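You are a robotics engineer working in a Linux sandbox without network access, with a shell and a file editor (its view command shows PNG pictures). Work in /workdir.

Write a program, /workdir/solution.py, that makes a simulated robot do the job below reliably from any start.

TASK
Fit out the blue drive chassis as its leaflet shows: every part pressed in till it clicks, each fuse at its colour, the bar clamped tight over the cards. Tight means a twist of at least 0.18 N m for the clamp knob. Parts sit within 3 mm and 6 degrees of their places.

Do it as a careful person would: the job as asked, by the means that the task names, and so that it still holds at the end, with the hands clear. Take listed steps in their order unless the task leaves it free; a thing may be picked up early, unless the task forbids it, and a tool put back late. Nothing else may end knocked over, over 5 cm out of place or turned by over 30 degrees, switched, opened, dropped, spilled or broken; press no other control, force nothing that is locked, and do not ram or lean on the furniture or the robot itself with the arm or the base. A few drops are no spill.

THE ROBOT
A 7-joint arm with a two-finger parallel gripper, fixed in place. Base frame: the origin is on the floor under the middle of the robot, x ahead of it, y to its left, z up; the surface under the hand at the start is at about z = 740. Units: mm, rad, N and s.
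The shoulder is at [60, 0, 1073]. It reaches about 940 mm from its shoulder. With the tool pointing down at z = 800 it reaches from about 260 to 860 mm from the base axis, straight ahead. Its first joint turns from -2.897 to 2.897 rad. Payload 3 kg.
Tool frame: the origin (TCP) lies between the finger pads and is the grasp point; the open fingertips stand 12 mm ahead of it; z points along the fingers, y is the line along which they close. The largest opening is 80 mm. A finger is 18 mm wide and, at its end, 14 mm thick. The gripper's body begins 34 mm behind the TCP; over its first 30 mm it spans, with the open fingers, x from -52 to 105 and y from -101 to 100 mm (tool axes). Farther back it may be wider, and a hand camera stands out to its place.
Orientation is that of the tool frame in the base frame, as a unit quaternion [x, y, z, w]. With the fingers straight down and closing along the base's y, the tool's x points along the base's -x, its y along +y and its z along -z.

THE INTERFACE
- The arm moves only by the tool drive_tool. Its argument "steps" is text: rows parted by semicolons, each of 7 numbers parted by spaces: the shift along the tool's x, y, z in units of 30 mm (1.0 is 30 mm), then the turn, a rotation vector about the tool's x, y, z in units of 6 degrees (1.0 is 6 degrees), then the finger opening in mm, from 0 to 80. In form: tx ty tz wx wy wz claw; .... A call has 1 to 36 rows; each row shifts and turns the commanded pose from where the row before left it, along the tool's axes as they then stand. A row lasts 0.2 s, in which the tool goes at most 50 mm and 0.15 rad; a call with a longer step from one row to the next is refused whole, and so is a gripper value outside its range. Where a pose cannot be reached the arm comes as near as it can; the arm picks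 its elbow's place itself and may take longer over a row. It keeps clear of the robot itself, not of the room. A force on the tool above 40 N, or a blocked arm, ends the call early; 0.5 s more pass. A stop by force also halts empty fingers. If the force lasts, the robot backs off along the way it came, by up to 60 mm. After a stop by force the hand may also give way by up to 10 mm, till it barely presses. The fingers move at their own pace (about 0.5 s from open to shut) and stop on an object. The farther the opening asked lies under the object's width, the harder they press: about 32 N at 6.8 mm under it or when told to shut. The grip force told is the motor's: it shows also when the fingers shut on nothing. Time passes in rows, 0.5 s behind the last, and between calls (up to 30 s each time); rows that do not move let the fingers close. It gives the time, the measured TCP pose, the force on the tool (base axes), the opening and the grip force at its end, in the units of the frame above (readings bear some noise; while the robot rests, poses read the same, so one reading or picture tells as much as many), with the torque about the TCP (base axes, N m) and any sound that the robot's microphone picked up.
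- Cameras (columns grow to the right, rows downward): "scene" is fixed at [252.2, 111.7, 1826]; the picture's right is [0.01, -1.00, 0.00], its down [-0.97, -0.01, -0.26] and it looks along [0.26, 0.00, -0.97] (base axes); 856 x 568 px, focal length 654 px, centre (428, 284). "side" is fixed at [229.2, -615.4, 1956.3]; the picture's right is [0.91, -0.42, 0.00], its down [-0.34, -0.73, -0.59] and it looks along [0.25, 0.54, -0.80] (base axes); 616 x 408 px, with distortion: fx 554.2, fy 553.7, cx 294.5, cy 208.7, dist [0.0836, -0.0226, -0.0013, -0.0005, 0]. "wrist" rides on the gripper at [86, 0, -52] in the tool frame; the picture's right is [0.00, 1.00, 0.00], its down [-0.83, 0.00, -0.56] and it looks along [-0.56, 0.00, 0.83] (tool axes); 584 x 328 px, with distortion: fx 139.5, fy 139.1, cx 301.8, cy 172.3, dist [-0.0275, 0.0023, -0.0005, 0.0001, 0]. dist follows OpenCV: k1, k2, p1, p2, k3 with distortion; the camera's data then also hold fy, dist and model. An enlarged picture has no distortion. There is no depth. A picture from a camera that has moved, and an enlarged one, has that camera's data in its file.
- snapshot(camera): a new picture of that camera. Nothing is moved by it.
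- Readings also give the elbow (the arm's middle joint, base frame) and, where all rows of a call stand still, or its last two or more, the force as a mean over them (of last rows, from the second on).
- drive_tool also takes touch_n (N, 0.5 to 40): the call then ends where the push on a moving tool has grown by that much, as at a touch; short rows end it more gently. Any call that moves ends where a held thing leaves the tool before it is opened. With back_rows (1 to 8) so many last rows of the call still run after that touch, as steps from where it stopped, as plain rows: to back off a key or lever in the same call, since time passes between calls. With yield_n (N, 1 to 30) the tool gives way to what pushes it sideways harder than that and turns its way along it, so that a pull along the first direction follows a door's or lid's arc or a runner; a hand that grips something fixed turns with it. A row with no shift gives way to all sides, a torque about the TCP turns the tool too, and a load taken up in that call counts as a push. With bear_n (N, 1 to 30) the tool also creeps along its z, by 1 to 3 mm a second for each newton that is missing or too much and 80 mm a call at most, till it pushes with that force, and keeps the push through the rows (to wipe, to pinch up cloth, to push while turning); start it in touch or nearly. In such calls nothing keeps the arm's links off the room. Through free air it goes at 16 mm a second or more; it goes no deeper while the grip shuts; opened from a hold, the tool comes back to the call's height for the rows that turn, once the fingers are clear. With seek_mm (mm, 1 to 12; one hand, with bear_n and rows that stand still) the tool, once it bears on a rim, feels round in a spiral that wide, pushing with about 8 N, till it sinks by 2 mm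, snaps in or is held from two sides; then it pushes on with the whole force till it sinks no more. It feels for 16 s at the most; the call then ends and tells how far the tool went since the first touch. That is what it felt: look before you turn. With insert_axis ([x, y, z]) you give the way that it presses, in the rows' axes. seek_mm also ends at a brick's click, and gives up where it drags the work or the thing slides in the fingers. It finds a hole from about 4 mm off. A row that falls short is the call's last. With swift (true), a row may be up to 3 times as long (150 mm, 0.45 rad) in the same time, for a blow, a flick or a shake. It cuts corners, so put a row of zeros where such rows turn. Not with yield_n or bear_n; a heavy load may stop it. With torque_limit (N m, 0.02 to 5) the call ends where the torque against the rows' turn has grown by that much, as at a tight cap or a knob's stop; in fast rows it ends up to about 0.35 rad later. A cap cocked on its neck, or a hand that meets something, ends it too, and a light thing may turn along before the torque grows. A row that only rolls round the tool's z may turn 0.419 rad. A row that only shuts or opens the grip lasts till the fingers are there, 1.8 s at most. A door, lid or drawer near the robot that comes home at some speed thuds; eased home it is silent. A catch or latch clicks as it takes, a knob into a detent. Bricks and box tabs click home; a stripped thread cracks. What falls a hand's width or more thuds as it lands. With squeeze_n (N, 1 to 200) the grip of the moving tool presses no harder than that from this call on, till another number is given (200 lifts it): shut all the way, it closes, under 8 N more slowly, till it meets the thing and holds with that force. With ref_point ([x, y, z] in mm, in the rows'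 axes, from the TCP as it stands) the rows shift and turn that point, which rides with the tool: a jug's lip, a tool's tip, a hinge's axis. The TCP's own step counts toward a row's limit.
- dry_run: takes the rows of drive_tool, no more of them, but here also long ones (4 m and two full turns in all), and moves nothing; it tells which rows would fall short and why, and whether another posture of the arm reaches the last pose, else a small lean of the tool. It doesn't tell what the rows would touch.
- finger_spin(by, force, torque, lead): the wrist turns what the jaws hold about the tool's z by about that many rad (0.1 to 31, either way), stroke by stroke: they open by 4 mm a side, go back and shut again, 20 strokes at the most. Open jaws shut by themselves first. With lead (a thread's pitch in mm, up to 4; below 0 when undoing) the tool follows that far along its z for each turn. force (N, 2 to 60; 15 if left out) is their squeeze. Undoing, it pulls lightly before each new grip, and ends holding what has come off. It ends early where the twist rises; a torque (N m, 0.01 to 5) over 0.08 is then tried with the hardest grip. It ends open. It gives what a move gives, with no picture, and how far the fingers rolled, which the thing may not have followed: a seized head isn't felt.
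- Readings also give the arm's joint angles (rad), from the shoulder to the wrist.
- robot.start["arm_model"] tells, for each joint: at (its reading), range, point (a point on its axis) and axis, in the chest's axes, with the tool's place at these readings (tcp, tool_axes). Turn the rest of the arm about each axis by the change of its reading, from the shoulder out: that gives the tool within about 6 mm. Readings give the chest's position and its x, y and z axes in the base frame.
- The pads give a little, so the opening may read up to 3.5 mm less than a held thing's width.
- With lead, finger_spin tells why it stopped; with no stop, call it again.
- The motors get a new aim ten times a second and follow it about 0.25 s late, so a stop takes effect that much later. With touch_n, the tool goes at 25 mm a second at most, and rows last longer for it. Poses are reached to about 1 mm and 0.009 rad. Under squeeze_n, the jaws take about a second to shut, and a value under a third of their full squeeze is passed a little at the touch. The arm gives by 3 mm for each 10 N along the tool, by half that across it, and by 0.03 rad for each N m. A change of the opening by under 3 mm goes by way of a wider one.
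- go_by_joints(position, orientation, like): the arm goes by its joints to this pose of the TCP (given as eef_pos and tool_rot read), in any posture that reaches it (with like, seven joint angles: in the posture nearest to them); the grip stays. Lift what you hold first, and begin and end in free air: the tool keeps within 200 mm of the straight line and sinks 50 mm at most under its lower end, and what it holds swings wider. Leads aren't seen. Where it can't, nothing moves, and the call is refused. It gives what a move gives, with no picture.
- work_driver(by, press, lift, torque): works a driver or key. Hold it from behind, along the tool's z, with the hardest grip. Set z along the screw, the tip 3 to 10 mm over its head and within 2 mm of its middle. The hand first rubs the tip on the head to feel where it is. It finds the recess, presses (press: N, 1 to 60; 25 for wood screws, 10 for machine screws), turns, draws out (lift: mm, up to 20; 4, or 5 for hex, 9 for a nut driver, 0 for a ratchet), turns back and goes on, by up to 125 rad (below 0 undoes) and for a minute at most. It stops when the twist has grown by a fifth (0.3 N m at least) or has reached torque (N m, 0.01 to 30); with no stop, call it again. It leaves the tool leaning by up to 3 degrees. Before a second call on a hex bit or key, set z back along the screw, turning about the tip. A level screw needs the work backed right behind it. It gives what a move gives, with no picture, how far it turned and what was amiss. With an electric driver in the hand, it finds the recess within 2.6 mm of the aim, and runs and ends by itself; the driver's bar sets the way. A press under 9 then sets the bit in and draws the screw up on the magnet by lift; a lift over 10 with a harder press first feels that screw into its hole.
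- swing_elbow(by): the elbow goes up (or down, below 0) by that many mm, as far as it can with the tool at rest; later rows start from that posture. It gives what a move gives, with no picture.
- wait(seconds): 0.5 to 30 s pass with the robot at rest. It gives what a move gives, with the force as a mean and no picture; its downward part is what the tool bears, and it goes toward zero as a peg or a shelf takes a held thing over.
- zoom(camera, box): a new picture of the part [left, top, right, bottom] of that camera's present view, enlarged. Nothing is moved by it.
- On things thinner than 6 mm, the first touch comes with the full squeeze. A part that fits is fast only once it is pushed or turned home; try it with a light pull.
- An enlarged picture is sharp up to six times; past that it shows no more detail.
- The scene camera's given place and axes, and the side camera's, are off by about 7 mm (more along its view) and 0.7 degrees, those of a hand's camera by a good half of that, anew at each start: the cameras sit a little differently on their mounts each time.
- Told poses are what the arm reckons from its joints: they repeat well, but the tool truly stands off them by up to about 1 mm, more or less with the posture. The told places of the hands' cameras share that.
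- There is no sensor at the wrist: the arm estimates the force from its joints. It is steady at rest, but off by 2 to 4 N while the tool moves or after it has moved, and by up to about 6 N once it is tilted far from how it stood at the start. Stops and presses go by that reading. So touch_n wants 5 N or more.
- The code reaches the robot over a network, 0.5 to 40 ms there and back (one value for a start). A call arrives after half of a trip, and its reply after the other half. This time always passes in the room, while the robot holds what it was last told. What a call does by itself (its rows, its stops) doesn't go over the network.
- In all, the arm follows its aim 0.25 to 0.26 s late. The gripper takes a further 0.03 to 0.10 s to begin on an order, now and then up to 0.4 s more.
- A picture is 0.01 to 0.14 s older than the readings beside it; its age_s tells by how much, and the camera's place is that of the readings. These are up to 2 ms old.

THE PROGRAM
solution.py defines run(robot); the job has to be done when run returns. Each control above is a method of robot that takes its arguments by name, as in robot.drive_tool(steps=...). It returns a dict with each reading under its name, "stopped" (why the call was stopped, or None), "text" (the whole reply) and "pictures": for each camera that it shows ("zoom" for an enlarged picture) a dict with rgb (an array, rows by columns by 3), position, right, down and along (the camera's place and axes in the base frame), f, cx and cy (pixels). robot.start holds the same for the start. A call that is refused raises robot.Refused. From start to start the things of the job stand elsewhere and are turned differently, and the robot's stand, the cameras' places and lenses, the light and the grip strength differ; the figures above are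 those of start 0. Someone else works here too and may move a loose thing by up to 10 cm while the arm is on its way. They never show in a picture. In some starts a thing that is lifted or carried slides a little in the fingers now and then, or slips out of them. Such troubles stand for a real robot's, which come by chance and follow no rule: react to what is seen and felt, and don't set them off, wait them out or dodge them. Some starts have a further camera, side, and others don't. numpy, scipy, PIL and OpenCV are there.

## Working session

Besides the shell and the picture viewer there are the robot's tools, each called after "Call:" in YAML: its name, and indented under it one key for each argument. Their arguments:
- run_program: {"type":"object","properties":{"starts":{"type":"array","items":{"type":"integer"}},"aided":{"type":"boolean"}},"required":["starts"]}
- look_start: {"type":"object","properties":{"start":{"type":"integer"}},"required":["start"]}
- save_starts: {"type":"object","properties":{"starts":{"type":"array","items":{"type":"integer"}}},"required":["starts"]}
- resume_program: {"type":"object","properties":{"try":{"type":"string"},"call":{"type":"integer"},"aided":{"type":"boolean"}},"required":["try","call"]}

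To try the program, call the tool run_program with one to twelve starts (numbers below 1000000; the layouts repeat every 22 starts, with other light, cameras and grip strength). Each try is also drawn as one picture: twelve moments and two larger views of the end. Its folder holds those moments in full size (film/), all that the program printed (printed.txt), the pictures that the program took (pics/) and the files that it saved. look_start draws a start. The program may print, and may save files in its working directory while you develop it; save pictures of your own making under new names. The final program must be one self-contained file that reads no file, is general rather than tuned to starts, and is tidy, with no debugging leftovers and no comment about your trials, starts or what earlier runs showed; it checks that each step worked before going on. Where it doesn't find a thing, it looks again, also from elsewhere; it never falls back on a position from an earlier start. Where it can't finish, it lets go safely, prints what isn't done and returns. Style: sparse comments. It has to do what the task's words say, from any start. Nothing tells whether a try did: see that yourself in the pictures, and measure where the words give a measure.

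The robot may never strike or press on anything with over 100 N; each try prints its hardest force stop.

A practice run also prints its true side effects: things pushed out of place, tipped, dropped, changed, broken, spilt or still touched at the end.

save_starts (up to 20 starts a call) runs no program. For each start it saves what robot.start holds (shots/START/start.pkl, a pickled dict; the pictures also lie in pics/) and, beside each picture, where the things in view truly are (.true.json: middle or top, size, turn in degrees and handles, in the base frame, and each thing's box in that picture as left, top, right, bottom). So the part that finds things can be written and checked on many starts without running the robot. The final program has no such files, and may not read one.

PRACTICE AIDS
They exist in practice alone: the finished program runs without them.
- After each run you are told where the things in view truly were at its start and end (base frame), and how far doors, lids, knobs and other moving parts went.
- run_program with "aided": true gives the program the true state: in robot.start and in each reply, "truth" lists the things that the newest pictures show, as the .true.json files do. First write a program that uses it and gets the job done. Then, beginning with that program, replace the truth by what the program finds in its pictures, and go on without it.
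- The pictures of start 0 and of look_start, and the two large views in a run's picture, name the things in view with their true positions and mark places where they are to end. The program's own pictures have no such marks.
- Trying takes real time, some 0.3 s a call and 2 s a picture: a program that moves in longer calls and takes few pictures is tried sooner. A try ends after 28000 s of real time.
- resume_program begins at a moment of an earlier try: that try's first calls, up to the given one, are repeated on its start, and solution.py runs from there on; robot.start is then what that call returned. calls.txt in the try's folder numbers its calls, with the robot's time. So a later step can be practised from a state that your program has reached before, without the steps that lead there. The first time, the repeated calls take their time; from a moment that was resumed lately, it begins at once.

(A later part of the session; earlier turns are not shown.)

```bash
cd /workdir && ls runs/048_start95 runs/048_start95/pics | head -80; cat runs/048_start95/log.txt | cut -c1-220 | head -150
```

```text
runs/048_start95:
calls.txt
film
film.png
log.txt
pics
printed.txt
solution.py

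runs/048_start95/pics:
307_zoom.json
307_zoom.png
309_zoom.json
309_zoom.png
311_zoom.json
311_zoom.png
313_zoom.json
313_zoom.png
315_zoom.json
315_zoom.png
317_zoom.json
317_zoom.png
324_zoom.json
324_zoom.png
328_zoom.json
328_zoom.png
330_zoom.json
330_zoom.png
333_zoom.json
333_zoom.png
335_zoom.json
335_zoom.png
337_zoom.json
337_zoom.png
339_zoom.json
339_zoom.png
346_zoom.json
346_zoom.png
351_zoom.json
351_zoom.png
354_zoom.json
354_zoom.png
356_zoom.json
356_zoom.png
358_zoom.json
358_zoom.png
360_zoom.json
360_zoom.png
362_zoom.json
362_zoom.png
369_zoom.json
369_zoom.png
374_zoom.json
374_zoom.png
376_zoom.json
376_zoom.png
378_zoom.json
378_zoom.png
380_zoom.json
380_zoom.png
383_zoom.json
383_zoom.png
385_zoom.json
385_zoom.png
390_zoom.json
390_zoom.png
395_zoom.json
395_zoom.png
397_zoom.json
397_zoom.png
400_zoom.json
400_zoom.png
402_zoom.json
402_zoom.png
404_zoom.json
404_zoom.png
406_zoom.json
406_zoom.png
411_zoom.json
411_zoom.png
359.2 [ -89.32 -220.03  287.2 ] tilt [0.12 0.09] yaw 150.2 err [0.79 0.07 0.16] F [0.1, 0.0, -0.8] Tz -0.09 w 79.7 0.1 q [-0.503, 0.14, 0.258, 2.012, -0.038, 0.997, -2.848] 
361.9 [-117.64 -336.74  233.4 ] tilt [-0.05  0.12] yaw 89.8 err [0.14 0.16 0.1 ] F [-0.5, 0.1, -0.3] Tz 0.01 w 79.7 0.1 q [-0.534, 0.243, 0.082, 2.014, -0.024, 0.888, -2.009] 
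365.3 [ -99.33 -172.86  233.2 ] tilt [-0.25  0.27] yaw 0.1 err [ 0.59 -0.4  -0.1 ] F [-0.7, -0.1, -0.5] Tz -0.03 w 79.7 0.0 q [-0.229, 0.15, 0.054, 2.143, -0.014, 0.85, -0.168] 
# tray [ -26.48 -263.48    0.02    0.06   -0.02   -0.29] 0.84
368.0 [  23.16 -309.8   205.63] tilt [-0.25  0.27] yaw 0.2 err [-0.69  0.38 -0.6 ] F [0.2, 0.3, -1.0] Tz -0.05 w 79.7 0.2 q [-0.333, 0.632, -0.002, 1.478, -0.002, 1.035, -0.337] 
369.7 [-107.57 -310.5   170.33] tilt [-0.25  0.27] yaw 0.1 err [-0.07 -0.32  0.45] F [-0.6, -0.5, -0.8] Tz -0.08 w 79.7 0.0 q [-0.386, 0.337, -0.023, 2.061, 0.007, 0.747, -0.415] 
372.3 [ -26.83 -259.45  169.85] tilt [-0.08  0.14] yaw -59.9 err [-0.1   0.41 -0.03] F [-0.1, -1.1, -0.5] Tz -0.03 w 79.7 0.0 q [-0.148, 0.494, -0.154, 1.815, 0.099, 0.841, 0.696] 
# confirm green fuse [ -69.03 -309.48   29.14] 0.93
# found green fuse [ -68.95 -309.94   28.78] up [-0.01  0.01  1.  ] yaw 172.2 merit 0.93
# REL [-42.33 -46.53  39.57  -0.9    0.85 171.59] 0.8
377.8 [ -96.25 -309.87   60.02] tilt [ -0.01 -10.99] yaw 89.7 err [-0.59 -0.03  0.16] F [0.2, 0.0, 0.0] Tz -0.07 w 79.7 0.1 q [-0.78, 0.593, 0.337, 2.126, -0.311, 0.295, -1.789] 
378.9 [ -96.15 -309.77   60.12] tilt [  0.07 -11.07] yaw 89.7 err [-0.29  0.08  0.2 ] F [-1.2, -0.4, 0.9] Tz 0.02 w 79.7 0.0 q [-0.588, 0.564, 0.171, 2.135, -0.014, 0.278, -2.002] out of reach, approached as far as the a
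380.8 [ -90.67 -309.54   28.61] tilt [  0.07 -10.91] yaw 89.7 err [-0.92  0.3   0.11] F [0.6, -0.1, 1.6] Tz -0.07 w 79.7 0.1 q [-0.569, 0.651, 0.155, 2.091, -0.031, 0.234, -1.988] 
386.5 [ -90.87 -309.44   29.11] tilt [ -0.17 -10.67] yaw 89.7 err [-1.12  0.4   0.61] F [-2.8, 0.7, 1.4] Tz -0.06 w 72.1 1.6 q [-0.56, 0.648, 0.147, 2.091, -0.035, 0.241, -1.981] 
388.4 [ -90.17 -309.95   28.31] tilt [ -0.27 -10.59] yaw 89.5 err [-0.42 -0.1  -0.19] F [-0.7, -0.1, -0.3] Tz -0.02 w 63.2 0.0 q [-0.559, 0.651, 0.147, 2.086, -0.035, 0.243, -1.979] 
389.3 [ -90.17 -309.95   28.31] tilt [ -0.27 -10.59] yaw 89.5 err [-0.42 -0.1  -0.19] F [-0.5, -0.2, -0.3] Tz -0.06 w 71.3 0.1 q [-0.559, 0.651, 0.147, 2.086, -0.035, 0.243, -1.979] 
390.8 [ -96.45 -309.77   60.12] tilt [ -0.27 -10.59] yaw 89.5 err [-0.59  0.08  0.2 ] F [-0.4, 0.1, -1.2] Tz -0.02 w 71.3 0.2 q [-0.581, 0.562, 0.164, 2.135, -0.03, 0.283, -1.984] 
393.2 [ -14.4  -176.88  287.24] tilt [-0.05  0.28] yaw 89.8 err [0.92 0.8  0.2 ] F [-1.3, -0.9, -0.5] Tz -0.08 w 79.9 0.1 q [-0.347, 0.332, 0.211, 1.744, -0.077, 1.079, -1.677] 
395.1 [-117.54 -337.64  232.9 ] tilt [0.03 0.2 ] yaw 90.0 err [ 0.09 -0.87 -0.4 ] F [0.1, -0.9, -0.2] Tz 0.07 w 79.9 0.0 q [-0.557, 0.246, 0.103, 2.012, -0.031, 0.888, -2.007] 
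398.7 [ -99.73 -172.15  233.19] tilt [-0.02  0.04] yaw -0.2 err [ 0.04  0.17 -0.11] F [-0.2, -0.6, -0.7] Tz -0.09 w 79.9 0.0 q [-0.25, 0.148, 0.077, 2.147, -0.014, 0.846, -0.164] 
# tray [ -12.27 -282.89   -0.06    0.02    0.02   -8.33] 0.83
401.3 [  23.66 -311.4   204.73] tilt [-0.02  0.16] yaw -0.0 err [-0.28 -0.76 -1.14] F [0.0, -0.5, -1.1] Tz -0.13 w 79.9 0.1 q [-0.349, 0.634, 0.016, 1.477, -0.009, 1.033, -0.332] 
403.0 [-107.87 -310.    170.03] tilt [-0.02  0.04] yaw -0.0 err [-0.45  0.64  0.51] F [-0.1, -0.8, 0.3] Tz 0.05 w 79.9 0.0 q [-0.405, 0.337, -0.003, 2.063, 0.003, 0.744, -0.41] 
405.6 [ -26.83 -260.15  169.75] tilt [0.08 0.18] yaw -60.0 err [-0.18  0.17  0.23] F [0.0, -1.3, -0.4] Tz -0.1 w 79.9 0.1 q [-0.164, 0.496, -0.138, 1.812, 0.093, 0.845, 0.702] 
# examine [ -68.95 -309.94   28.78] [('green fuse', np.float64(0.88), np.float64(0.36))] [10, 12, 11]
# found green fuse [ -60.94 -322.69   28.56] up [-0.02  0.01  1.  ] yaw 164.55 merit 0.88
# REL [-42.53 -46.36  39.36  -1.34   0.57 172.02] 0.94
411.2 [ -88.25 -318.77   59.93] tilt [ -1.59 -10.75] yaw 81.5 err [-0.98  0.05  0.07] F [-0.3, 0.7, 0.0] Tz 0.04 w 79.9 0.0 q [-0.744, 0.606, 0.298, 2.089, -0.33, 0.305, -1.628] 
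411.9 [ -87.25 -319.17   60.13] tilt [ -1.59 -10.75] yaw 81.5 err [-0.23 -0.34  0.28] F [-0.4, -0.7, 0.7] Tz 0.01 w 79.9 0.0 q [-0.744, 0.607, 0.298, 2.084, -0.33, 0.307, -1.628] 
413.8 [ -81.58 -319.75   27.83] tilt [ -1.59 -10.75] yaw 81.5 err [-0.58 -0.04 -0.6 ] F [-1.1, -0.3, 0.7] Tz 0.06 w 79.9 0.1 q [-0.705, 0.693, 0.258, 2.037, -0.354, 0.269, -1.607] 
417.9 [ -81.28 -319.85   27.93] tilt [ -1.75 -10.74] yaw 81.5 err [-0.28 -0.14 -0.5 ] F [-0.6, -0.4, 0.0] Tz -0.11 w 71.0 0.3 q [-0.698, 0.691, 0.251, 2.037, -0.358, 0.267, -1.6] 
419.8 [ -81.58 -319.65   28.33] tilt [ -1.76 -10.58] yaw 81.3 err [-0.58  0.06 -0.1 ] F [-1.7, 0.9, 0.6] Tz -0.05 w 62.4 0.4 q [-0.698, 0.691, 0.251, 2.037, -0.358, 0.269, -1.6] 
420.7 [ -81.58 -319.65   28.23] tilt [ -1.76 -10.58] yaw 81.3 err [-0.58  0.06 -0.2 ] F [-0.1, -0.3, -0.3] Tz -0.07 w 70.2 0.1 q [-0.698, 0.689, 0.251, 2.037, -0.358, 0.269, -1.6] 
422.2 [ -87.45 -319.27   59.43] tilt [ -1.76 -10.58] yaw 81.3 err [-0.43 -0.44 -0.42] F [-0.4, -1.0, -0.3] Tz 0.0 w 70.2 0.1 q [-0.735, 0.607, 0.291, 2.084, -0.335, 0.307, -1.618] 
424.6 [  -0.01 -196.89  286.98] tilt [ 0.03 -0.12] yaw 89.8 err [ 1.09  0.2  -0.06] F [-0.7, -0.3, -0.8] Tz -0.01 w 79.9 0.2 q [-0.59, 0.415, 0.473, 1.665, -0.204, 1.107, -1.63] 
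425.4 [  -0.11 -197.19  286.78] tilt [ 0.03 -0.12] yaw 89.8 err [ 0.61 -0.17 -0.24] F [-0.8, -0.1, -0.8] Tz -0.02 w 79.9 0.0 q [-0.592, 0.415, 0.473, 1.665, -0.202, 1.107, -1.63] out of reach, approached as far as the ar
427.3 [-127.61 -300.24  233.42] tilt [0.22 0.11] yaw 60.0 err [0.24 0.55 0.12] F [-1.4, -1.0, -0.4] Tz -0.04 w 79.9 0.0 q [-0.742, 0.188, 0.344, 2.107, -0.079, 0.862, -1.4] 
428.1 [-127.51 -300.24  233.52] tilt [0.06 0.16] yaw 60.0 err [0.26 0.36 0.18] F [-1.2, -0.6, -0.1] Tz -0.06 w 79.9 0.1 q [-0.742, 0.188, 0.344, 2.107, -0.079, 0.862, -1.4] out of reach, approached as far as the arm can:
431.7 [ -29.63 -167.9   232.83] tilt [-0.08  0.26] yaw -30.1 err [ 0.54 -0.59 -0.47] F [0.0, -0.5, 0.0] Tz -0.11 w 79.9 0.0 q [-0.403, 0.349, 0.276, 1.874, -0.115, 0.939, 0.45] 
# tray [  -0.93 -304.21   -0.      0.01    0.01  -16.54] 0.83
434.3 [  19.82 -366.3   205.37] tilt [-0.08  0.26] yaw -29.9 err [-0.27 -0.11 -0.28] F [-1.0, 0.2, -0.5] Tz -0.06 w 79.9 0.1 q [-0.531, 0.702, 0.164, 1.37, -0.12, 1.084, 0.175] 
436.1 [-111.4  -366.3   169.56] tilt [-0.08  0.26] yaw -29.9 err [-0.14 -0.11  0.27] F [0.1, -0.6, 0.6] Tz -0.14 w 79.9 0.1 q [-0.672, 0.4, 0.187, 1.974, -0.103, 0.782, 0.096] 
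438.1 [ -18.44 -273.66  168.87] tilt [-0.04 -0.02] yaw -60.2 err [ 0.21 -0.59 -0.42] F [0.2, -0.2, -0.1] Tz 0.08 w 79.9 0.1 q [-0.417, 0.527, 0.126, 1.763, -0.082, 0.859, 0.796] 
# examine [ -60.94 -322.69   28.56] [('green fuse', np.float64(0.91), np.float64(0.35))] [17, 18, 19]
# found green fuse [ -54.74 -336.69   28.73] up [-0.02  0.01  1.  ] yaw 156.4 merit 0.91
# REL [-42.45 -46.4   39.47  -1.49   0.9  172.13] 1.14
443.5 [ -80.76 -329.08   60.25] tilt [ -2.95 -10.21] yaw 73.4 err [-0.47 -0.02  0.33] F [0.6, -0.3, 0.9] Tz 0.02 w 79.9 0.0 q [-0.899, 0.667, 0.44, 2.025, -0.607, 0.379, -1.295] 
444.4 [ -80.66 -329.18   60.35] tilt [ -2.95 -10.21] yaw 73.4 err [-0.2  -0.11  0.31] F [-0.5, 0.2, 0.9] Tz 0.02 w 79.9 0.0 q [-0.794, 0.637, 0.339, 2.039, -0.459, 0.346, -1.395] out of reach, approached as far as the ar
446.4 [ -74.88 -330.86   28.25] tilt [ -2.95 -10.21] yaw 73.4 err [-0.27 -0.05 -0.37] F [0.4, 0.0, 0.7] Tz 0.01 w 79.9 0.0 q [-0.752, 0.721, 0.295, 1.986, -0.487, 0.309, -1.372] 
450.4 [ -75.48 -330.75   28.65] tilt [ -3.21 -10.41] yaw 73.5 err [-0.87  0.05  0.03] F [-0.5, -0.4, -0.6] Tz 0.08 w 71.0 0.7 q [-0.749, 0.717, 0.29, 1.991, -0.492, 0.3, -1.368] 
452.1 [ -75.38 -330.75   28.65] tilt [ -3.19 -10.25] yaw 73.5 err [-0.77  0.05  0.03] F [-1.9, 0.7, 0.5] Tz -0.04 w 62.4 1.3 q [-0.749, 0.717, 0.29, 1.99, -0.492, 0.304, -1.368] 
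453.2 [ -75.48 -330.75   28.65] tilt [ -3.19 -10.25] yaw 73.5 err [-0.87  0.05  0.03] F [-0.6, 0.3, -0.2] Tz -0.02 w 70.5 0.0 q [-0.749, 0.717, 0.29, 1.99, -0.492, 0.304, -1.368] 
454.7 [ -80.26 -329.08   59.85] tilt [ -3.19 -10.25] yaw 73.5 err [ 0.19 -0.01 -0.19] F [0.8, 0.4, 0.0] Tz -0.07 w 70.5 0.0 q [-0.785, 0.637, 0.332, 2.039, -0.464, 0.34, -1.389] 
457.1 [  10.48 -218.4   286.32] tilt [0.11 0.12] yaw 90.0 err [ 0.24  0.01 -0.72] F [-1.4, -0.1, 0.5] Tz -0.15 w 79.4 0.1 q [-0.682, 0.49, 0.571, 1.585, -0.279, 1.15, -1.62] 
458.2 [  10.58 -218.5   286.42] tilt [0.11 0.12] yaw 89.9 err [ 0.26 -0.09 -0.37] F [-0.2, -0.2, -0.8] Tz -0.06 w 79.4 0.1 q [-0.496, 0.449, 0.339, 1.59, -0.157, 1.133, -1.691] out of reach, approached as far as the arm 
460.1 [-116.33 -322.24  233.76] tilt [-0.25  0.24] yaw 60.1 err [ 0.19 -0.14  0.46] F [-0.6, 0.1, -0.4] Tz -0.17 w 79.4 0.1 q [-0.632, 0.232, 0.208, 2.035, -0.065, 0.881, -1.438] 
463.5 [ -19.14 -189.21  232.88] tilt [-0.08  0.26] yaw -29.9 err [-0.31 -0.58 -0.42] F [-0.9, -0.7, 0.2] Tz -0.12 w 79.4 0.0 q [-0.258, 0.377, 0.087, 1.815, -0.038, 0.953, 0.367] 
# tray [   6.23 -325.4    -0.08   -0.      0.01  -23.86] 0.84
466.2 [  26.32 -380.4   206.19] tilt [0.01 0.12] yaw -29.9 err [ 0.02 -0.2   0.38] F [-0.1, -0.8, -0.3] Tz -0.07 w 79.4 0.1 q [-0.433, 0.738, 0.014, 1.295, -0.009, 1.11, 0.101] 
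468.0 [-105.01 -379.8   169.49] tilt [0.   0.12] yaw -29.8 err [0.04 0.39 0.02] F [0.1, 0.1, -0.5] Tz -0.1 w 79.4 0.0 q [-0.532, 0.422, 0.024, 1.925, -0.012, 0.794, 0.019] 
469.9 [ -12.95 -287.36  168.8 ] tilt [-0.02  0.24] yaw -60.0 err [-0.51 -0.29 -0.66] F [-0.9, -0.8, -0.2] Tz -0.13 w 79.4 0.0 q [-0.297, 0.553, -0.028, 1.712, 0.021, 0.881, 0.714] 
# examine [ -54.74 -336.69   28.73] [('green fuse', np.float64(0.88), np.float64(0.32))] [24, 25, 26]
# found green fuse [ -51.36 -350.67   28.53] up [-0.01  0.01  1.  ] yaw 148.82 merit 0.88
# REL [-42.45 -46.41  39.34  -0.77   0.7  171.9 ] 0.69
475.2 [ -75.77 -340.18   59.97] tilt [ -4.63 -10.12] yaw 66.0 err [-0.08 -0.33  0.12] F [-0.8, -1.1, -0.3] Tz -0.01 w 79.4 0.2 q [-0.759, 0.648, 0.298, 2.007, -0.469, 0.349, -1.258] 
477.1 [ -70.39 -342.86   28.07] tilt [ -4.63 -10.12] yaw 66.0 err [-0.25 -0.41 -0.41] F [-0.9, 0.9, 0.3] Tz 0.07 w 79.4 0.1 q [-0.724, 0.73, 0.26, 1.955, -0.494, 0.314, -1.239] 
481.7 [ -70.59 -342.86   28.98] tilt [-4.56 -9.8 ] yaw 66.0 err [-0.45 -0.41  0.49] F [-1.5, 0.9, 1.3] Tz -0.05 w 71.0 0.1 q [-0.724, 0.73, 0.262, 1.955, -0.492, 0.323, -1.239] 
483.6 [ -71.09 -342.56   28.97] tilt [-4.46 -9.74] yaw 66.0 err [-0.95 -0.11  0.49] F [-1.8, 0.7, 0.1] Tz -0.05 w 62.6 1.5 q [-0.726, 0.728, 0.262, 1.955, -0.49, 0.325, -1.239] 
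484.8 [ -70.19 -342.86   28.97] tilt [-4.46 -9.74] yaw 66.0 err [-0.05 -0.41  0.49] F [-0.6, -1.2, 0.8] Tz -0.02 w 70.5 0.0 q [-0.724, 0.73, 0.262, 1.951, -0.49, 0.326, -1.241] 
486.3 [ -75.97 -340.28   59.67] tilt [-4.46 -9.74] yaw 66.0 err [-0.25 -0.31 -0.22] F [0.5, 0.5, -0.8] Tz 0.03 w 70.5 0.1 q [-0.757, 0.648, 0.298, 2.004, -0.466, 0.36, -1.258] 
488.6 [  60.46 -251.03  287.06] tilt [0.11 0.31] yaw 60.0 err [0.25 0.42 0.02] F [-2.0, 0.3, -0.2] Tz -0.12 w 79.7 0.1 q [-0.529, 0.674, 0.419, 1.253, -0.265, 1.272, -1.161] 
489.8 [  60.66 -250.93  287.26] tilt [0.11 0.31] yaw 60.0 err [0.36 0.37 0.22] F [0.0, 0.3, 0.3] Tz -0.07 w 79.7 0.1 q [-0.344, 0.641, 0.145, 1.258, -0.089, 1.253, -1.246] out of reach, approached as far as the arm can: 
491.8 [-109.54 -343.55  233.31] tilt [0.06 0.16] yaw 60.0 err [-0.19 -0.25  0.01] F [0.1, 0.3, 1.1] Tz 0.08 w 79.7 0.0 q [-0.55, 0.272, 0.094, 1.972, -0.03, 0.902, -1.487] 
495.1 [ -11.46 -209.71  233.82] tilt [-0.05  0.37] yaw -30.2 err [0.21 0.11 0.52] F [-0.4, -1.0, -0.6] Tz -0.04 w 79.7 0.1 q [-0.18, 0.41, -0.031, 1.759, 0.016, 0.977, 0.311] 
# tray [  10.2  -347.48    0.05   -0.04   -0.04  -31.05] 0.84
497.9 [  29.61 -394.6   205.32] tilt [-0.14  0.04] yaw -30.2 err [-0.07 -0.42 -0.3 ] F [-1.2, -0.5, -1.4] Tz -0.05 w 79.7 0.1 q [-0.384, 0.777, -0.08, 1.236, 0.061, 1.133, 0.058] 
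499.6 [-102.22 -393.4   169.52] tilt [-0.14  0.04] yaw -30.1 err [-0.54  0.78  0.25] F [0.0, 0.4, 0.5] Tz -0.07 w 79.7 0.1 q [-0.426, 0.449, -0.108, 1.888, 0.065, 0.808, -0.044] 
501.6 [  -8.66 -301.16  169.53] tilt [-0.22  0.35] yaw -60.1 err [ 0.41 -0.1   0.26] F [-0.2, -0.3, -0.3] Tz 0.15 w 79.7 0.1 q [-0.204, 0.583, -0.154, 1.67, 0.105, 0.902, 0.649] 
# examine [ -51.36 -350.67   28.53] [('green fuse', np.float64(0.9), np.float64(0.35))] [31, 32, 33]
# found green fuse [ -50.05 -365.63   28.57] up [-0.  0.  1.] yaw 140.69 merit 0.9
# REL [-42.14 -46.71  39.28  -0.33   0.3  171.01] 0.35
506.7 [ -73.17 -352.18   59.5 ] tilt [-5.74 -9.18] yaw 58.8 err [-0.23 -0.45 -0.43] F [-0.8, -0.3, 0.6] Tz -0.03 w 79.7 0.1 q [-0.628, 0.642, 0.166, 1.984, -0.318, 0.349, -1.241] 
508.6 [ -68.2  -355.16   28.2 ] tilt [-5.75 -9.17] yaw 58.7 err [-0.41 -0.08 -0.17] F [-1.3, -0.2, 0.5] Tz 0.07 w 79.7 0.1 q [-0.609, 0.726, 0.141, 1.934, -0.332, 0.314, -1.229] 
514.3 [ -68.8  -354.56   28.8 ] tilt [-5.65 -8.87] yaw 58.9 err [-1.01  0.52  0.43] F [-5.0, 2.8, 7.6] Tz 0.09 w 75.9 11.0 q [-0.611, 0.723, 0.145, 1.936, -0.33, 0.321, -1.234] 
516.6 [ -68.   -354.86   28.2 ] tilt [-5.69 -9.28] yaw 58.8 err [-0.21  0.22 -0.17] F [-0.5, 0.1, 0.8] Tz -0.21 w 67.2 0.0 q [-0.611, 0.724, 0.145, 1.937, -0.332, 0.311, -1.232] 
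517.8 [ -68.   -354.86   28.3 ] tilt [-5.69 -9.28] yaw 58.8 err [-0.21  0.22 -0.07] F [-0.4, -0.4, 0.8] Tz -0.17 w 75.3 0.0 q [-0.611, 0.724, 0.145, 1.937, -0.332, 0.311, -1.232] 
519.3 [ -73.47 -351.68   59.6 ] tilt [-5.69 -9.28] yaw 58.8 err [-0.45  0.21 -0.18] F [-0.6, 0.4, -1.1] Tz -0.02 w 75.3 0.0 q [-0.632, 0.641, 0.168, 1.988, -0.318, 0.344, -1.243] 
521.6 [  64.54 -273.63  286.61] tilt [-0.19  0.14] yaw 59.7 err [ 0.37 -0.11 -0.43] F [-1.1, -1.3, 0.6] Tz -0.05 w 79.9 0.2 q [-0.457, 0.693, 0.284, 1.19, -0.188, 1.285, -1.225] 
523.6 [-105.46 -365.25  233.25] tilt [-0.19  0.14] yaw 59.7 err [-0.07  0.12 -0.05] F [-1.1, -1.1, 0.0] Tz -0.01 w 79.9 0.0 q [-0.719, 0.316, 0.248, 1.92, -0.098, 0.918, -1.466] 
526.9 [  -8.17 -231.91  233.17] tilt [0.01 0.12] yaw -30.2 err [-0.47 -0.02 -0.13] F [-1.2, -0.5, -0.1] Tz 0.04 w 79.9 0.1 q [-0.316, 0.435, 0.087, 1.724, -0.042, 0.986, 0.312] 
# tray [  11.25 -371.41    0.04   -0.01   -0.04  -40.92] 0.82
529.6 [  30.8  -409.6   205.86] tilt [0.01 0.12] yaw -30.2 err [-0.19 -0.47  0.2 ] F [-1.7, 0.1, 0.0] Tz -0.03 w 79.9 0.0 q [-0.49, 0.812, 0.054, 1.173, -0.04, 1.162, 0.089] 
531.4 [-100.63 -408.9   169.75] tilt [0.01 0.12] yaw -30.2 err [-0.27  0.23  0.45] F [0.0, -0.7, 0.3] Tz -0.07 w 79.9 0.1 q [-0.576, 0.473, 0.033, 1.845, -0.019, 0.827, -0.007] 
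533.4 [  -7.47 -316.56  169.67] tilt [0.04 0.34] yaw -60.1 err [ 0.28 -0.55  0.36] F [-1.0, -0.7, -0.1] Tz -0.04 w 79.9 0.1 q [-0.339, 0.595, -0.024, 1.637, 0.019, 0.913, 0.679] 
# examine [ -50.05 -365.63   28.57] [('green fuse', np.float64(0.92), np.float64(0.34))] [38, 39, 40]
# found green fuse [ -51.22 -378.63   28.38] up [0.01 0.   1.  ] yaw -48.81 merit 0.92
# REL [-42.35 -46.53  39.12   0.06  -0.37  -7.63] 0.41
538.0 [ -71.48 -360.98   60.32] tilt [-7.28 -8.1 ] yaw 48.7 err [-0.16  0.09  0.42] F [-0.5, -0.4, 0.0] Tz 0.13 w 79.9 0.1 q [-0.693, 0.66, 0.222, 1.951, -0.459, 0.393, -0.969] 
540.0 [ -67.1  -365.36   28.73] tilt [-7.39 -8.15] yaw 48.6 err [-0.35 -0.29  0.09] F [-1.3, -1.1, -0.6] Tz 0.09 w 79.9 0.1 q [-0.67, 0.744, 0.19, 1.899, -0.478, 0.358, -0.955] 
545.7 [ -67.6  -364.56   29.32] tilt [-7.05 -7.76] yaw 48.8 err [-0.84  0.51  0.68] F [-3.4, 1.5, 3.1] Tz -0.1 w 75.3 11.2 q [-0.674, 0.74, 0.197, 1.899, -0.475, 0.37, -0.962] 
552.2 [ -67.4  -364.46   28.62] tilt [-6.76 -7.53] yaw 49.2 err [-0.64  0.61 -0.02] F [-2.8, 0.4, 1.8] Tz -0.33 w 73.4 21.8 q [-0.679, 0.744, 0.202, 1.894, -0.471, 0.377, -0.97] 
553.5 [ -67.9  -364.76   28.92] tilt [-6.61 -7.59] yaw 49.2 err [-1.14  0.31  0.29] F [-0.8, 1.0, -0.6] Tz 0.04 w 65.6 0.0 q [-0.684, 0.744, 0.206, 1.895, -0.469, 0.375, -0.976] stops so far: 1, the hardest at 40 N stopp
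554.4 [ -68.   -365.16   28.93] tilt [-6.72 -7.63] yaw 49.1 err [-0.1 -0.4  0. ] F [-0.6, -0.1, 0.0] Tz -0.06 w 73.4 0.0 q [-0.682, 0.744, 0.206, 1.897, -0.469, 0.375, -0.976] stops so far: 1, the hardest at 40 N
555.9 [ -72.38 -360.68   60.22] tilt [-6.72 -7.63] yaw 49.1 err [ 0.14  0.05 -0.11] F [-0.2, -0.2, -0.6] Tz 0.01 w 73.4 0.1 q [-0.703, 0.661, 0.234, 1.948, -0.449, 0.408, -0.99] stops so far: 1, the hardest at 40 N
558.3 [  65.33 -296.73  286.57] tilt [-0.14  0.04] yaw 59.9 err [ 0.11  0.72 -0.47] F [-0.7, 0.4, -0.1] Tz 0.0 w 79.9 0.0 q [-0.55, 0.745, 0.398, 1.131, -0.276, 1.318, -1.225] stops so far: 1, the hardest at 40 N
559.5 [  65.43 -296.43  286.97] tilt [-0.14  0.04] yaw 59.9 err [0.17 0.77 0.09] F [-0.5, -0.6, -0.1] Tz 0.08 w 79.9 0.0 q [-0.34, 0.71, 0.061, 1.134, -0.042, 1.297, -1.328] out of reach, approached as far as the arm can
561.5 [-104.57 -388.75  233.21] tilt [-0.14  0.04] yaw 59.9 err [-0.23  0.55 -0.09] F [0.0, 0.6, -0.9] Tz 0.06 w 79.9 0.2 q [-0.534, 0.34, 0.012, 1.869, -0.005, 0.932, -1.564] stops so far: 1, the hardest at 40 N
565.0 [  -6.29 -255.72  232.92] tilt [-0.14  0.04] yaw -30.2 err [ 0.36  0.11 -0.38] F [-1.0, -1.1, 0.5] Tz 0.0 w 79.9 0.0 q [-0.159, 0.459, -0.133, 1.691, 0.07, 0.995, 0.209] stops so far: 1, the hardest at 40 N
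# tray [   5.32 -387.19    0.6    -0.01    0.03  -44.52] 0.44
567.7 [  28.79 -422.8   205.99] tilt [-0.14  0.04] yaw -30.2 err [-1.03 -0.67  0.53] F [-0.5, -0.7, 0.1] Tz -0.07 w 79.9 0.0 q [-0.375, 0.833, -0.154, 1.143, 0.122, 1.175, 0.0] stops so far: 1, the hardest at 40 N
569.5 [-101.84 -422.    169.49] tilt [-0.14  0.04] yaw -30.2 err [-0.31  0.13  0.37] F [0.0, -0.1, -0.3] Tz -0.04 w 79.9 0.1 q [-0.396, 0.494, -0.185, 1.822, 0.119, 0.836, -0.112] stops so far: 1, the hardest at 40 N
571.4 [  -8.98 -329.26  169.5 ] tilt [-0.14  0.04] yaw -60.1 err [-0.05 -0.25  0.38] F [-0.1, 0.4, -0.9] Tz 0.02 w 79.9 0.1 q [-0.183, 0.616, -0.23, 1.625, 0.166, 0.922, 0.574] stops so far: 1, the hardest at 40 N
# examine [ -51.22 -378.63   28.38] [('green fuse', np.float64(0.92), np.float64(0.44))] [45, 46, 47]
# found green fuse [ -56.98 -389.26   36.53] up [-0.06  0.03  1.  ] yaw 127.24 merit 0.92
574.7 [ -5.82  23.73 210.66] tilt [-0.14  0.04] yaw -60.0 err [ 1.3   0.39 -1.08] F [-0.1, -0.6, -1.4] Tz -0.07 w 79.9 0.0 q [0.269, 0.436, -0.131, 1.785, 0.07, 0.925, 1.157] stops so far: 1, the hardest at 40 N
576.5 [-121.11   85.42  174.7 ] tilt [-0.14  0.04] yaw -60.0 err [ 0.72 -0.06 -0.69] F [0.2, 0.5, -0.4] Tz 0.0 w 79.9 0.0 q [0.387, 0.232, -0.093, 2.206, 0.033, 0.705, 1.319] stops so far: 1, the hardest at 40 N
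580.0 [-43.04  32.57 174.87] tilt [0.09 0.1 ] yaw 29.9 err [ 0.94 -0.1  -0.52] F [-0.5, -0.3, -0.9] Tz -0.07 w 79.9 0.0 q [0.093, 0.393, 0.087, 1.96, -0.042, 0.791, -0.318] stops so far: 1, the hardest at 40 N
# examine [-56.5   98.    34.65] [('relay', np.float64(-0.19), np.float64(0.02)), ('terminal block', np.float64(0.19), np.float64(0.15)), ('knob', np.float64(-0.09), np.float64(0.07))] [48, 50, 49]
# plan green fuse [ -56.98 -389.26   36.53] cost 0.5 home True tilt 2.36 opening 20.9 [-0.61  0.   -3.78]
588.4 [ -57.58 -388.95   78.87] tilt [-0.24  2.4 ] yaw 127.0 err [-1.44 -0.11  0.55] F [-0.9, -1.0, -0.1] Tz -0.04 w 21.3 0.0 q [-0.646, 0.726, 0.185, 1.684, -0.204, 0.784, -2.576] stops so far: 1, the hardest at 40 N
# sight 51 green fuse [ 0.6  -0.23  0.05  0.02 -0.08 -0.07] 83 0.83
589.2 [ -56.99 -388.68   65.27] tilt [-0.24  2.4 ] yaw 127.0 err [-0.67 -0.47  0.94] F [-0.7, 0.0, 0.6] Tz -0.06 w 21.3 0.0 q [-0.642, 0.754, 0.18, 1.676, -0.209, 0.764, -2.571] stops so far: 1, the hardest at 40 N
589.9 [ -56.19 -388.78   63.97] tilt [-0.24  2.4 ] yaw 127.0 err [-0.27 -0.85  0.2 ] F [-0.8, -0.5, -0.1] Tz -0.11 w 21.3 0.0 q [-0.641, 0.759, 0.18, 1.672, -0.209, 0.764, -2.571] stops so far: 1, the hardest at 40 N
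591.4 [ -57.01 -389.03   43.37] tilt [-0.24  2.4 ] yaw 127.0 err [-0.53 -0.68  0.4 ] F [-0.9, -0.8, 0.3] Tz 0.02 w 21.3 0.1 q [-0.637, 0.798, 0.173, 1.662, -0.218, 0.735, -2.566] stops so far: 1, the hardest at 40 N
592.5 [ -57.21 -388.93   43.07] tilt [-0.34  2.45] yaw 127.0 err [-0.73 -0.58  0.1 ] F [0.5, -0.1, -0.3] Tz 0.01 w 8.9 27.0 q [-0.637, 0.798, 0.173, 1.663, -0.218, 0.735, -2.564] stops so far: 1, the hardest at 40 N
593.9 [ -56.89 -388.58   64.47] tilt [-0.39  2.86] yaw 127.0 err [-0.42 -0.23 -0.5 ] F [-0.8, -1.1, -3.9] Tz -0.05 w 8.9 27.0 q [-0.639, 0.757, 0.18, 1.669, -0.215, 0.775, -2.566] stops so far: 1, the hardest at 40 N
594.8 [ -57.09 -388.48   64.27] tilt [-0.5   2.65] yaw 127.0 err [-0.62 -0.13 -0.7 ] F [0.4, 0.5, -3.5] Tz -0.12 w 8.1 27.1 q [-0.639, 0.757, 0.178, 1.672, -0.216, 0.77, -2.564] stops so far: 1, the hardest at 40 N
# in hand 52 green fuse [-0.07 -0.09 -0.54  0.01  0.04 -0.02] merit 0.44 moved 0.57
# tray 0.53 0.06
597.3 [ -58.11 -389.73   43.88] tilt [-0.24  2.4 ] yaw 127.1 err [-0.9 -0.8  0.8] F [-1.0, -0.8, -0.7] Tz 0.01 w 8.9 28.0 q [-0.641, 0.796, 0.176, 1.665, -0.222, 0.735, -2.566] stops so far: 1, the hardest at 40 N
598.2 [ -57.81 -388.73   43.87] tilt [-0.14  2.35] yaw 127.2 err [-0.6  0.2  0.8] F [-0.5, -0.2, -0.9] Tz -0.11 w 12.7 0.0 q [-0.641, 0.796, 0.176, 1.665, -0.22, 0.737, -2.567] stops so far: 1, the hardest at 40 N
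599.7 [ -56.89 -388.47   70.37] tilt [-0.14  2.35] yaw 127.2 err [-0.4  -0.09  0.65] F [0.0, -0.9, -0.9] Tz -0.13 w 12.7 0.0 q [-0.648, 0.745, 0.187, 1.677, -0.213, 0.775, -2.571] stops so far: 1, the hardest at 40 N
601.9 [ -26.68 -312.27  287.47] tilt [-0.19 -0.06] yaw 120.1 err [-0.18  0.27  0.43] F [-0.4, 0.0, 0.5] Tz -0.13 w 79.9 0.1 q [-0.585, 0.407, 0.26, 1.639, -0.113, 1.108, -2.393] stops so far: 1, the hardest at 40 N
603.8 [ -86.42 -460.76  233.17] tilt [0.19 0.04] yaw 89.8 err [-0.58 -0.28 -0.13] F [0.1, 0.3, -0.8] Tz -0.1 w 79.9 0.0 q [-0.693, 0.504, 0.11, 1.618, -0.058, 1.025, -2.135] stops so far: 1, the hardest at 40 N
607.4 [ -68.01 -295.57  233.46] tilt [-0.02 -0.19] yaw -0.2 err [-0.04  0.47  0.16] F [-0.4, -1.0, -0.1] Tz -0.11 w 79.9 0.2 q [-0.321, 0.319, -0.045, 1.901, 0.021, 0.918, -0.375] stops so far: 1, the hardest at 40 N
# tray [   7.3  -385.77    0.52    0.05   -0.02  -43.42] 0.45
609.9 [  34.42 -390.58  215.41] tilt [-0.02 -0.19] yaw -0.0 err [-0.09 -0.31  0.42] F [-1.0, 0.0, -0.3] Tz 0.0 w 79.9 0.1 q [-0.394, 0.775, -0.056, 1.211, 0.045, 1.154, -0.452] stops so far: 1, the hardest at 40 N
611.7 [ -97.01 -390.58  179.31] tilt [-0.02 -0.19] yaw -0.0 err [-0.16 -0.31  0.67] F [-0.4, -1.1, -1.5] Tz -0.02 w 79.9 0.0 q [-0.445, 0.438, -0.079, 1.874, 0.049, 0.829, -0.55] stops so far: 1, the hardest at 40 N
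614.4 [ -16.38 -340.24  178.53] tilt [-0.04 -0.02] yaw -60.1 err [-0.29 -0.28 -0.11] F [0.1, -0.5, -0.3] Tz 0.09 w 79.9 0.0 q [-0.208, 0.593, -0.223, 1.637, 0.155, 0.927, 0.562] stops so far: 1, the hardest at 40 N
# confirm green fuse [ -58.38 -389.58   37.9 ] 0.57
# examine [ -58.38 -389.58   37.9 ] [('green fuse', np.float64(0.92), np.float64(0.46))] [56, 58, 57]
# found green fuse [ -55.6  -388.85   36.45] up [-0.06  0.03  1.  ] yaw 127.87 merit 0.92
# TROUBLE the green fuse did not come free
617.8 [ -6.72  23.64 211.56] tilt [-0.04 -0.02] yaw -60.1 err [ 0.4   0.29 -0.18] F [-1.1, -0.2, -0.2] Tz -0.01 w 79.9 0.0 q [0.253, 0.431, -0.112, 1.792, 0.059, 0.92, 1.166] stops so far: 1, the hardest at 40 N
619.5 [-121.21   85.12  175.1 ] tilt [-0.04 -0.02] yaw -60.1 err [ 0.62 -0.36 -0.29] F [-1.4, -1.1, -0.4] Tz 0.05 w 79.9 0.0 q [0.37, 0.23, -0.073, 2.208, 0.026, 0.703, 1.326] stops so far: 1, the hardest at 40 N
623.1 [-44.14  32.47 174.97] tilt [-0.08 -0.18] yaw 29.9 err [-0.16 -0.2  -0.42] F [-0.5, -0.1, -0.1] Tz -0.18 w 79.9 0.1 q [0.08, 0.389, 0.101, 1.965, -0.054, 0.785, -0.309] stops so far: 1, the hardest at 40 N
# examine [-56.5   98.    34.65] [('relay', np.float64(-0.32), np.float64(0.01)), ('terminal block', np.float64(0.14), np.float64(0.17)), ('knob', np.float64(-0.1), np.float64(0.01))] [59, 61, 60]
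# plan green fuse [ -55.6  -388.85   36.45] cost 0.46 home True tilt 3.67 opening 20.9 [-0.    0.   -2.75]
630.3 [ -56.28 -387.95   78.17] tilt [-3.36 -0.8 ] yaw -52.3 err [-0.99  0.08 -0.12] F [-0.7, 0.6, 0.3] Tz 0.11 w 21.3 0.0 q [-0.239, 0.712, -0.26, 1.752, 0.201, 0.665, 0.323] stops so far: 1, the hardest at 40 N
# sight 62 green fuse [ 0.19  0.82 -0.    0.25  0.13  0.41] 83 0.85
```

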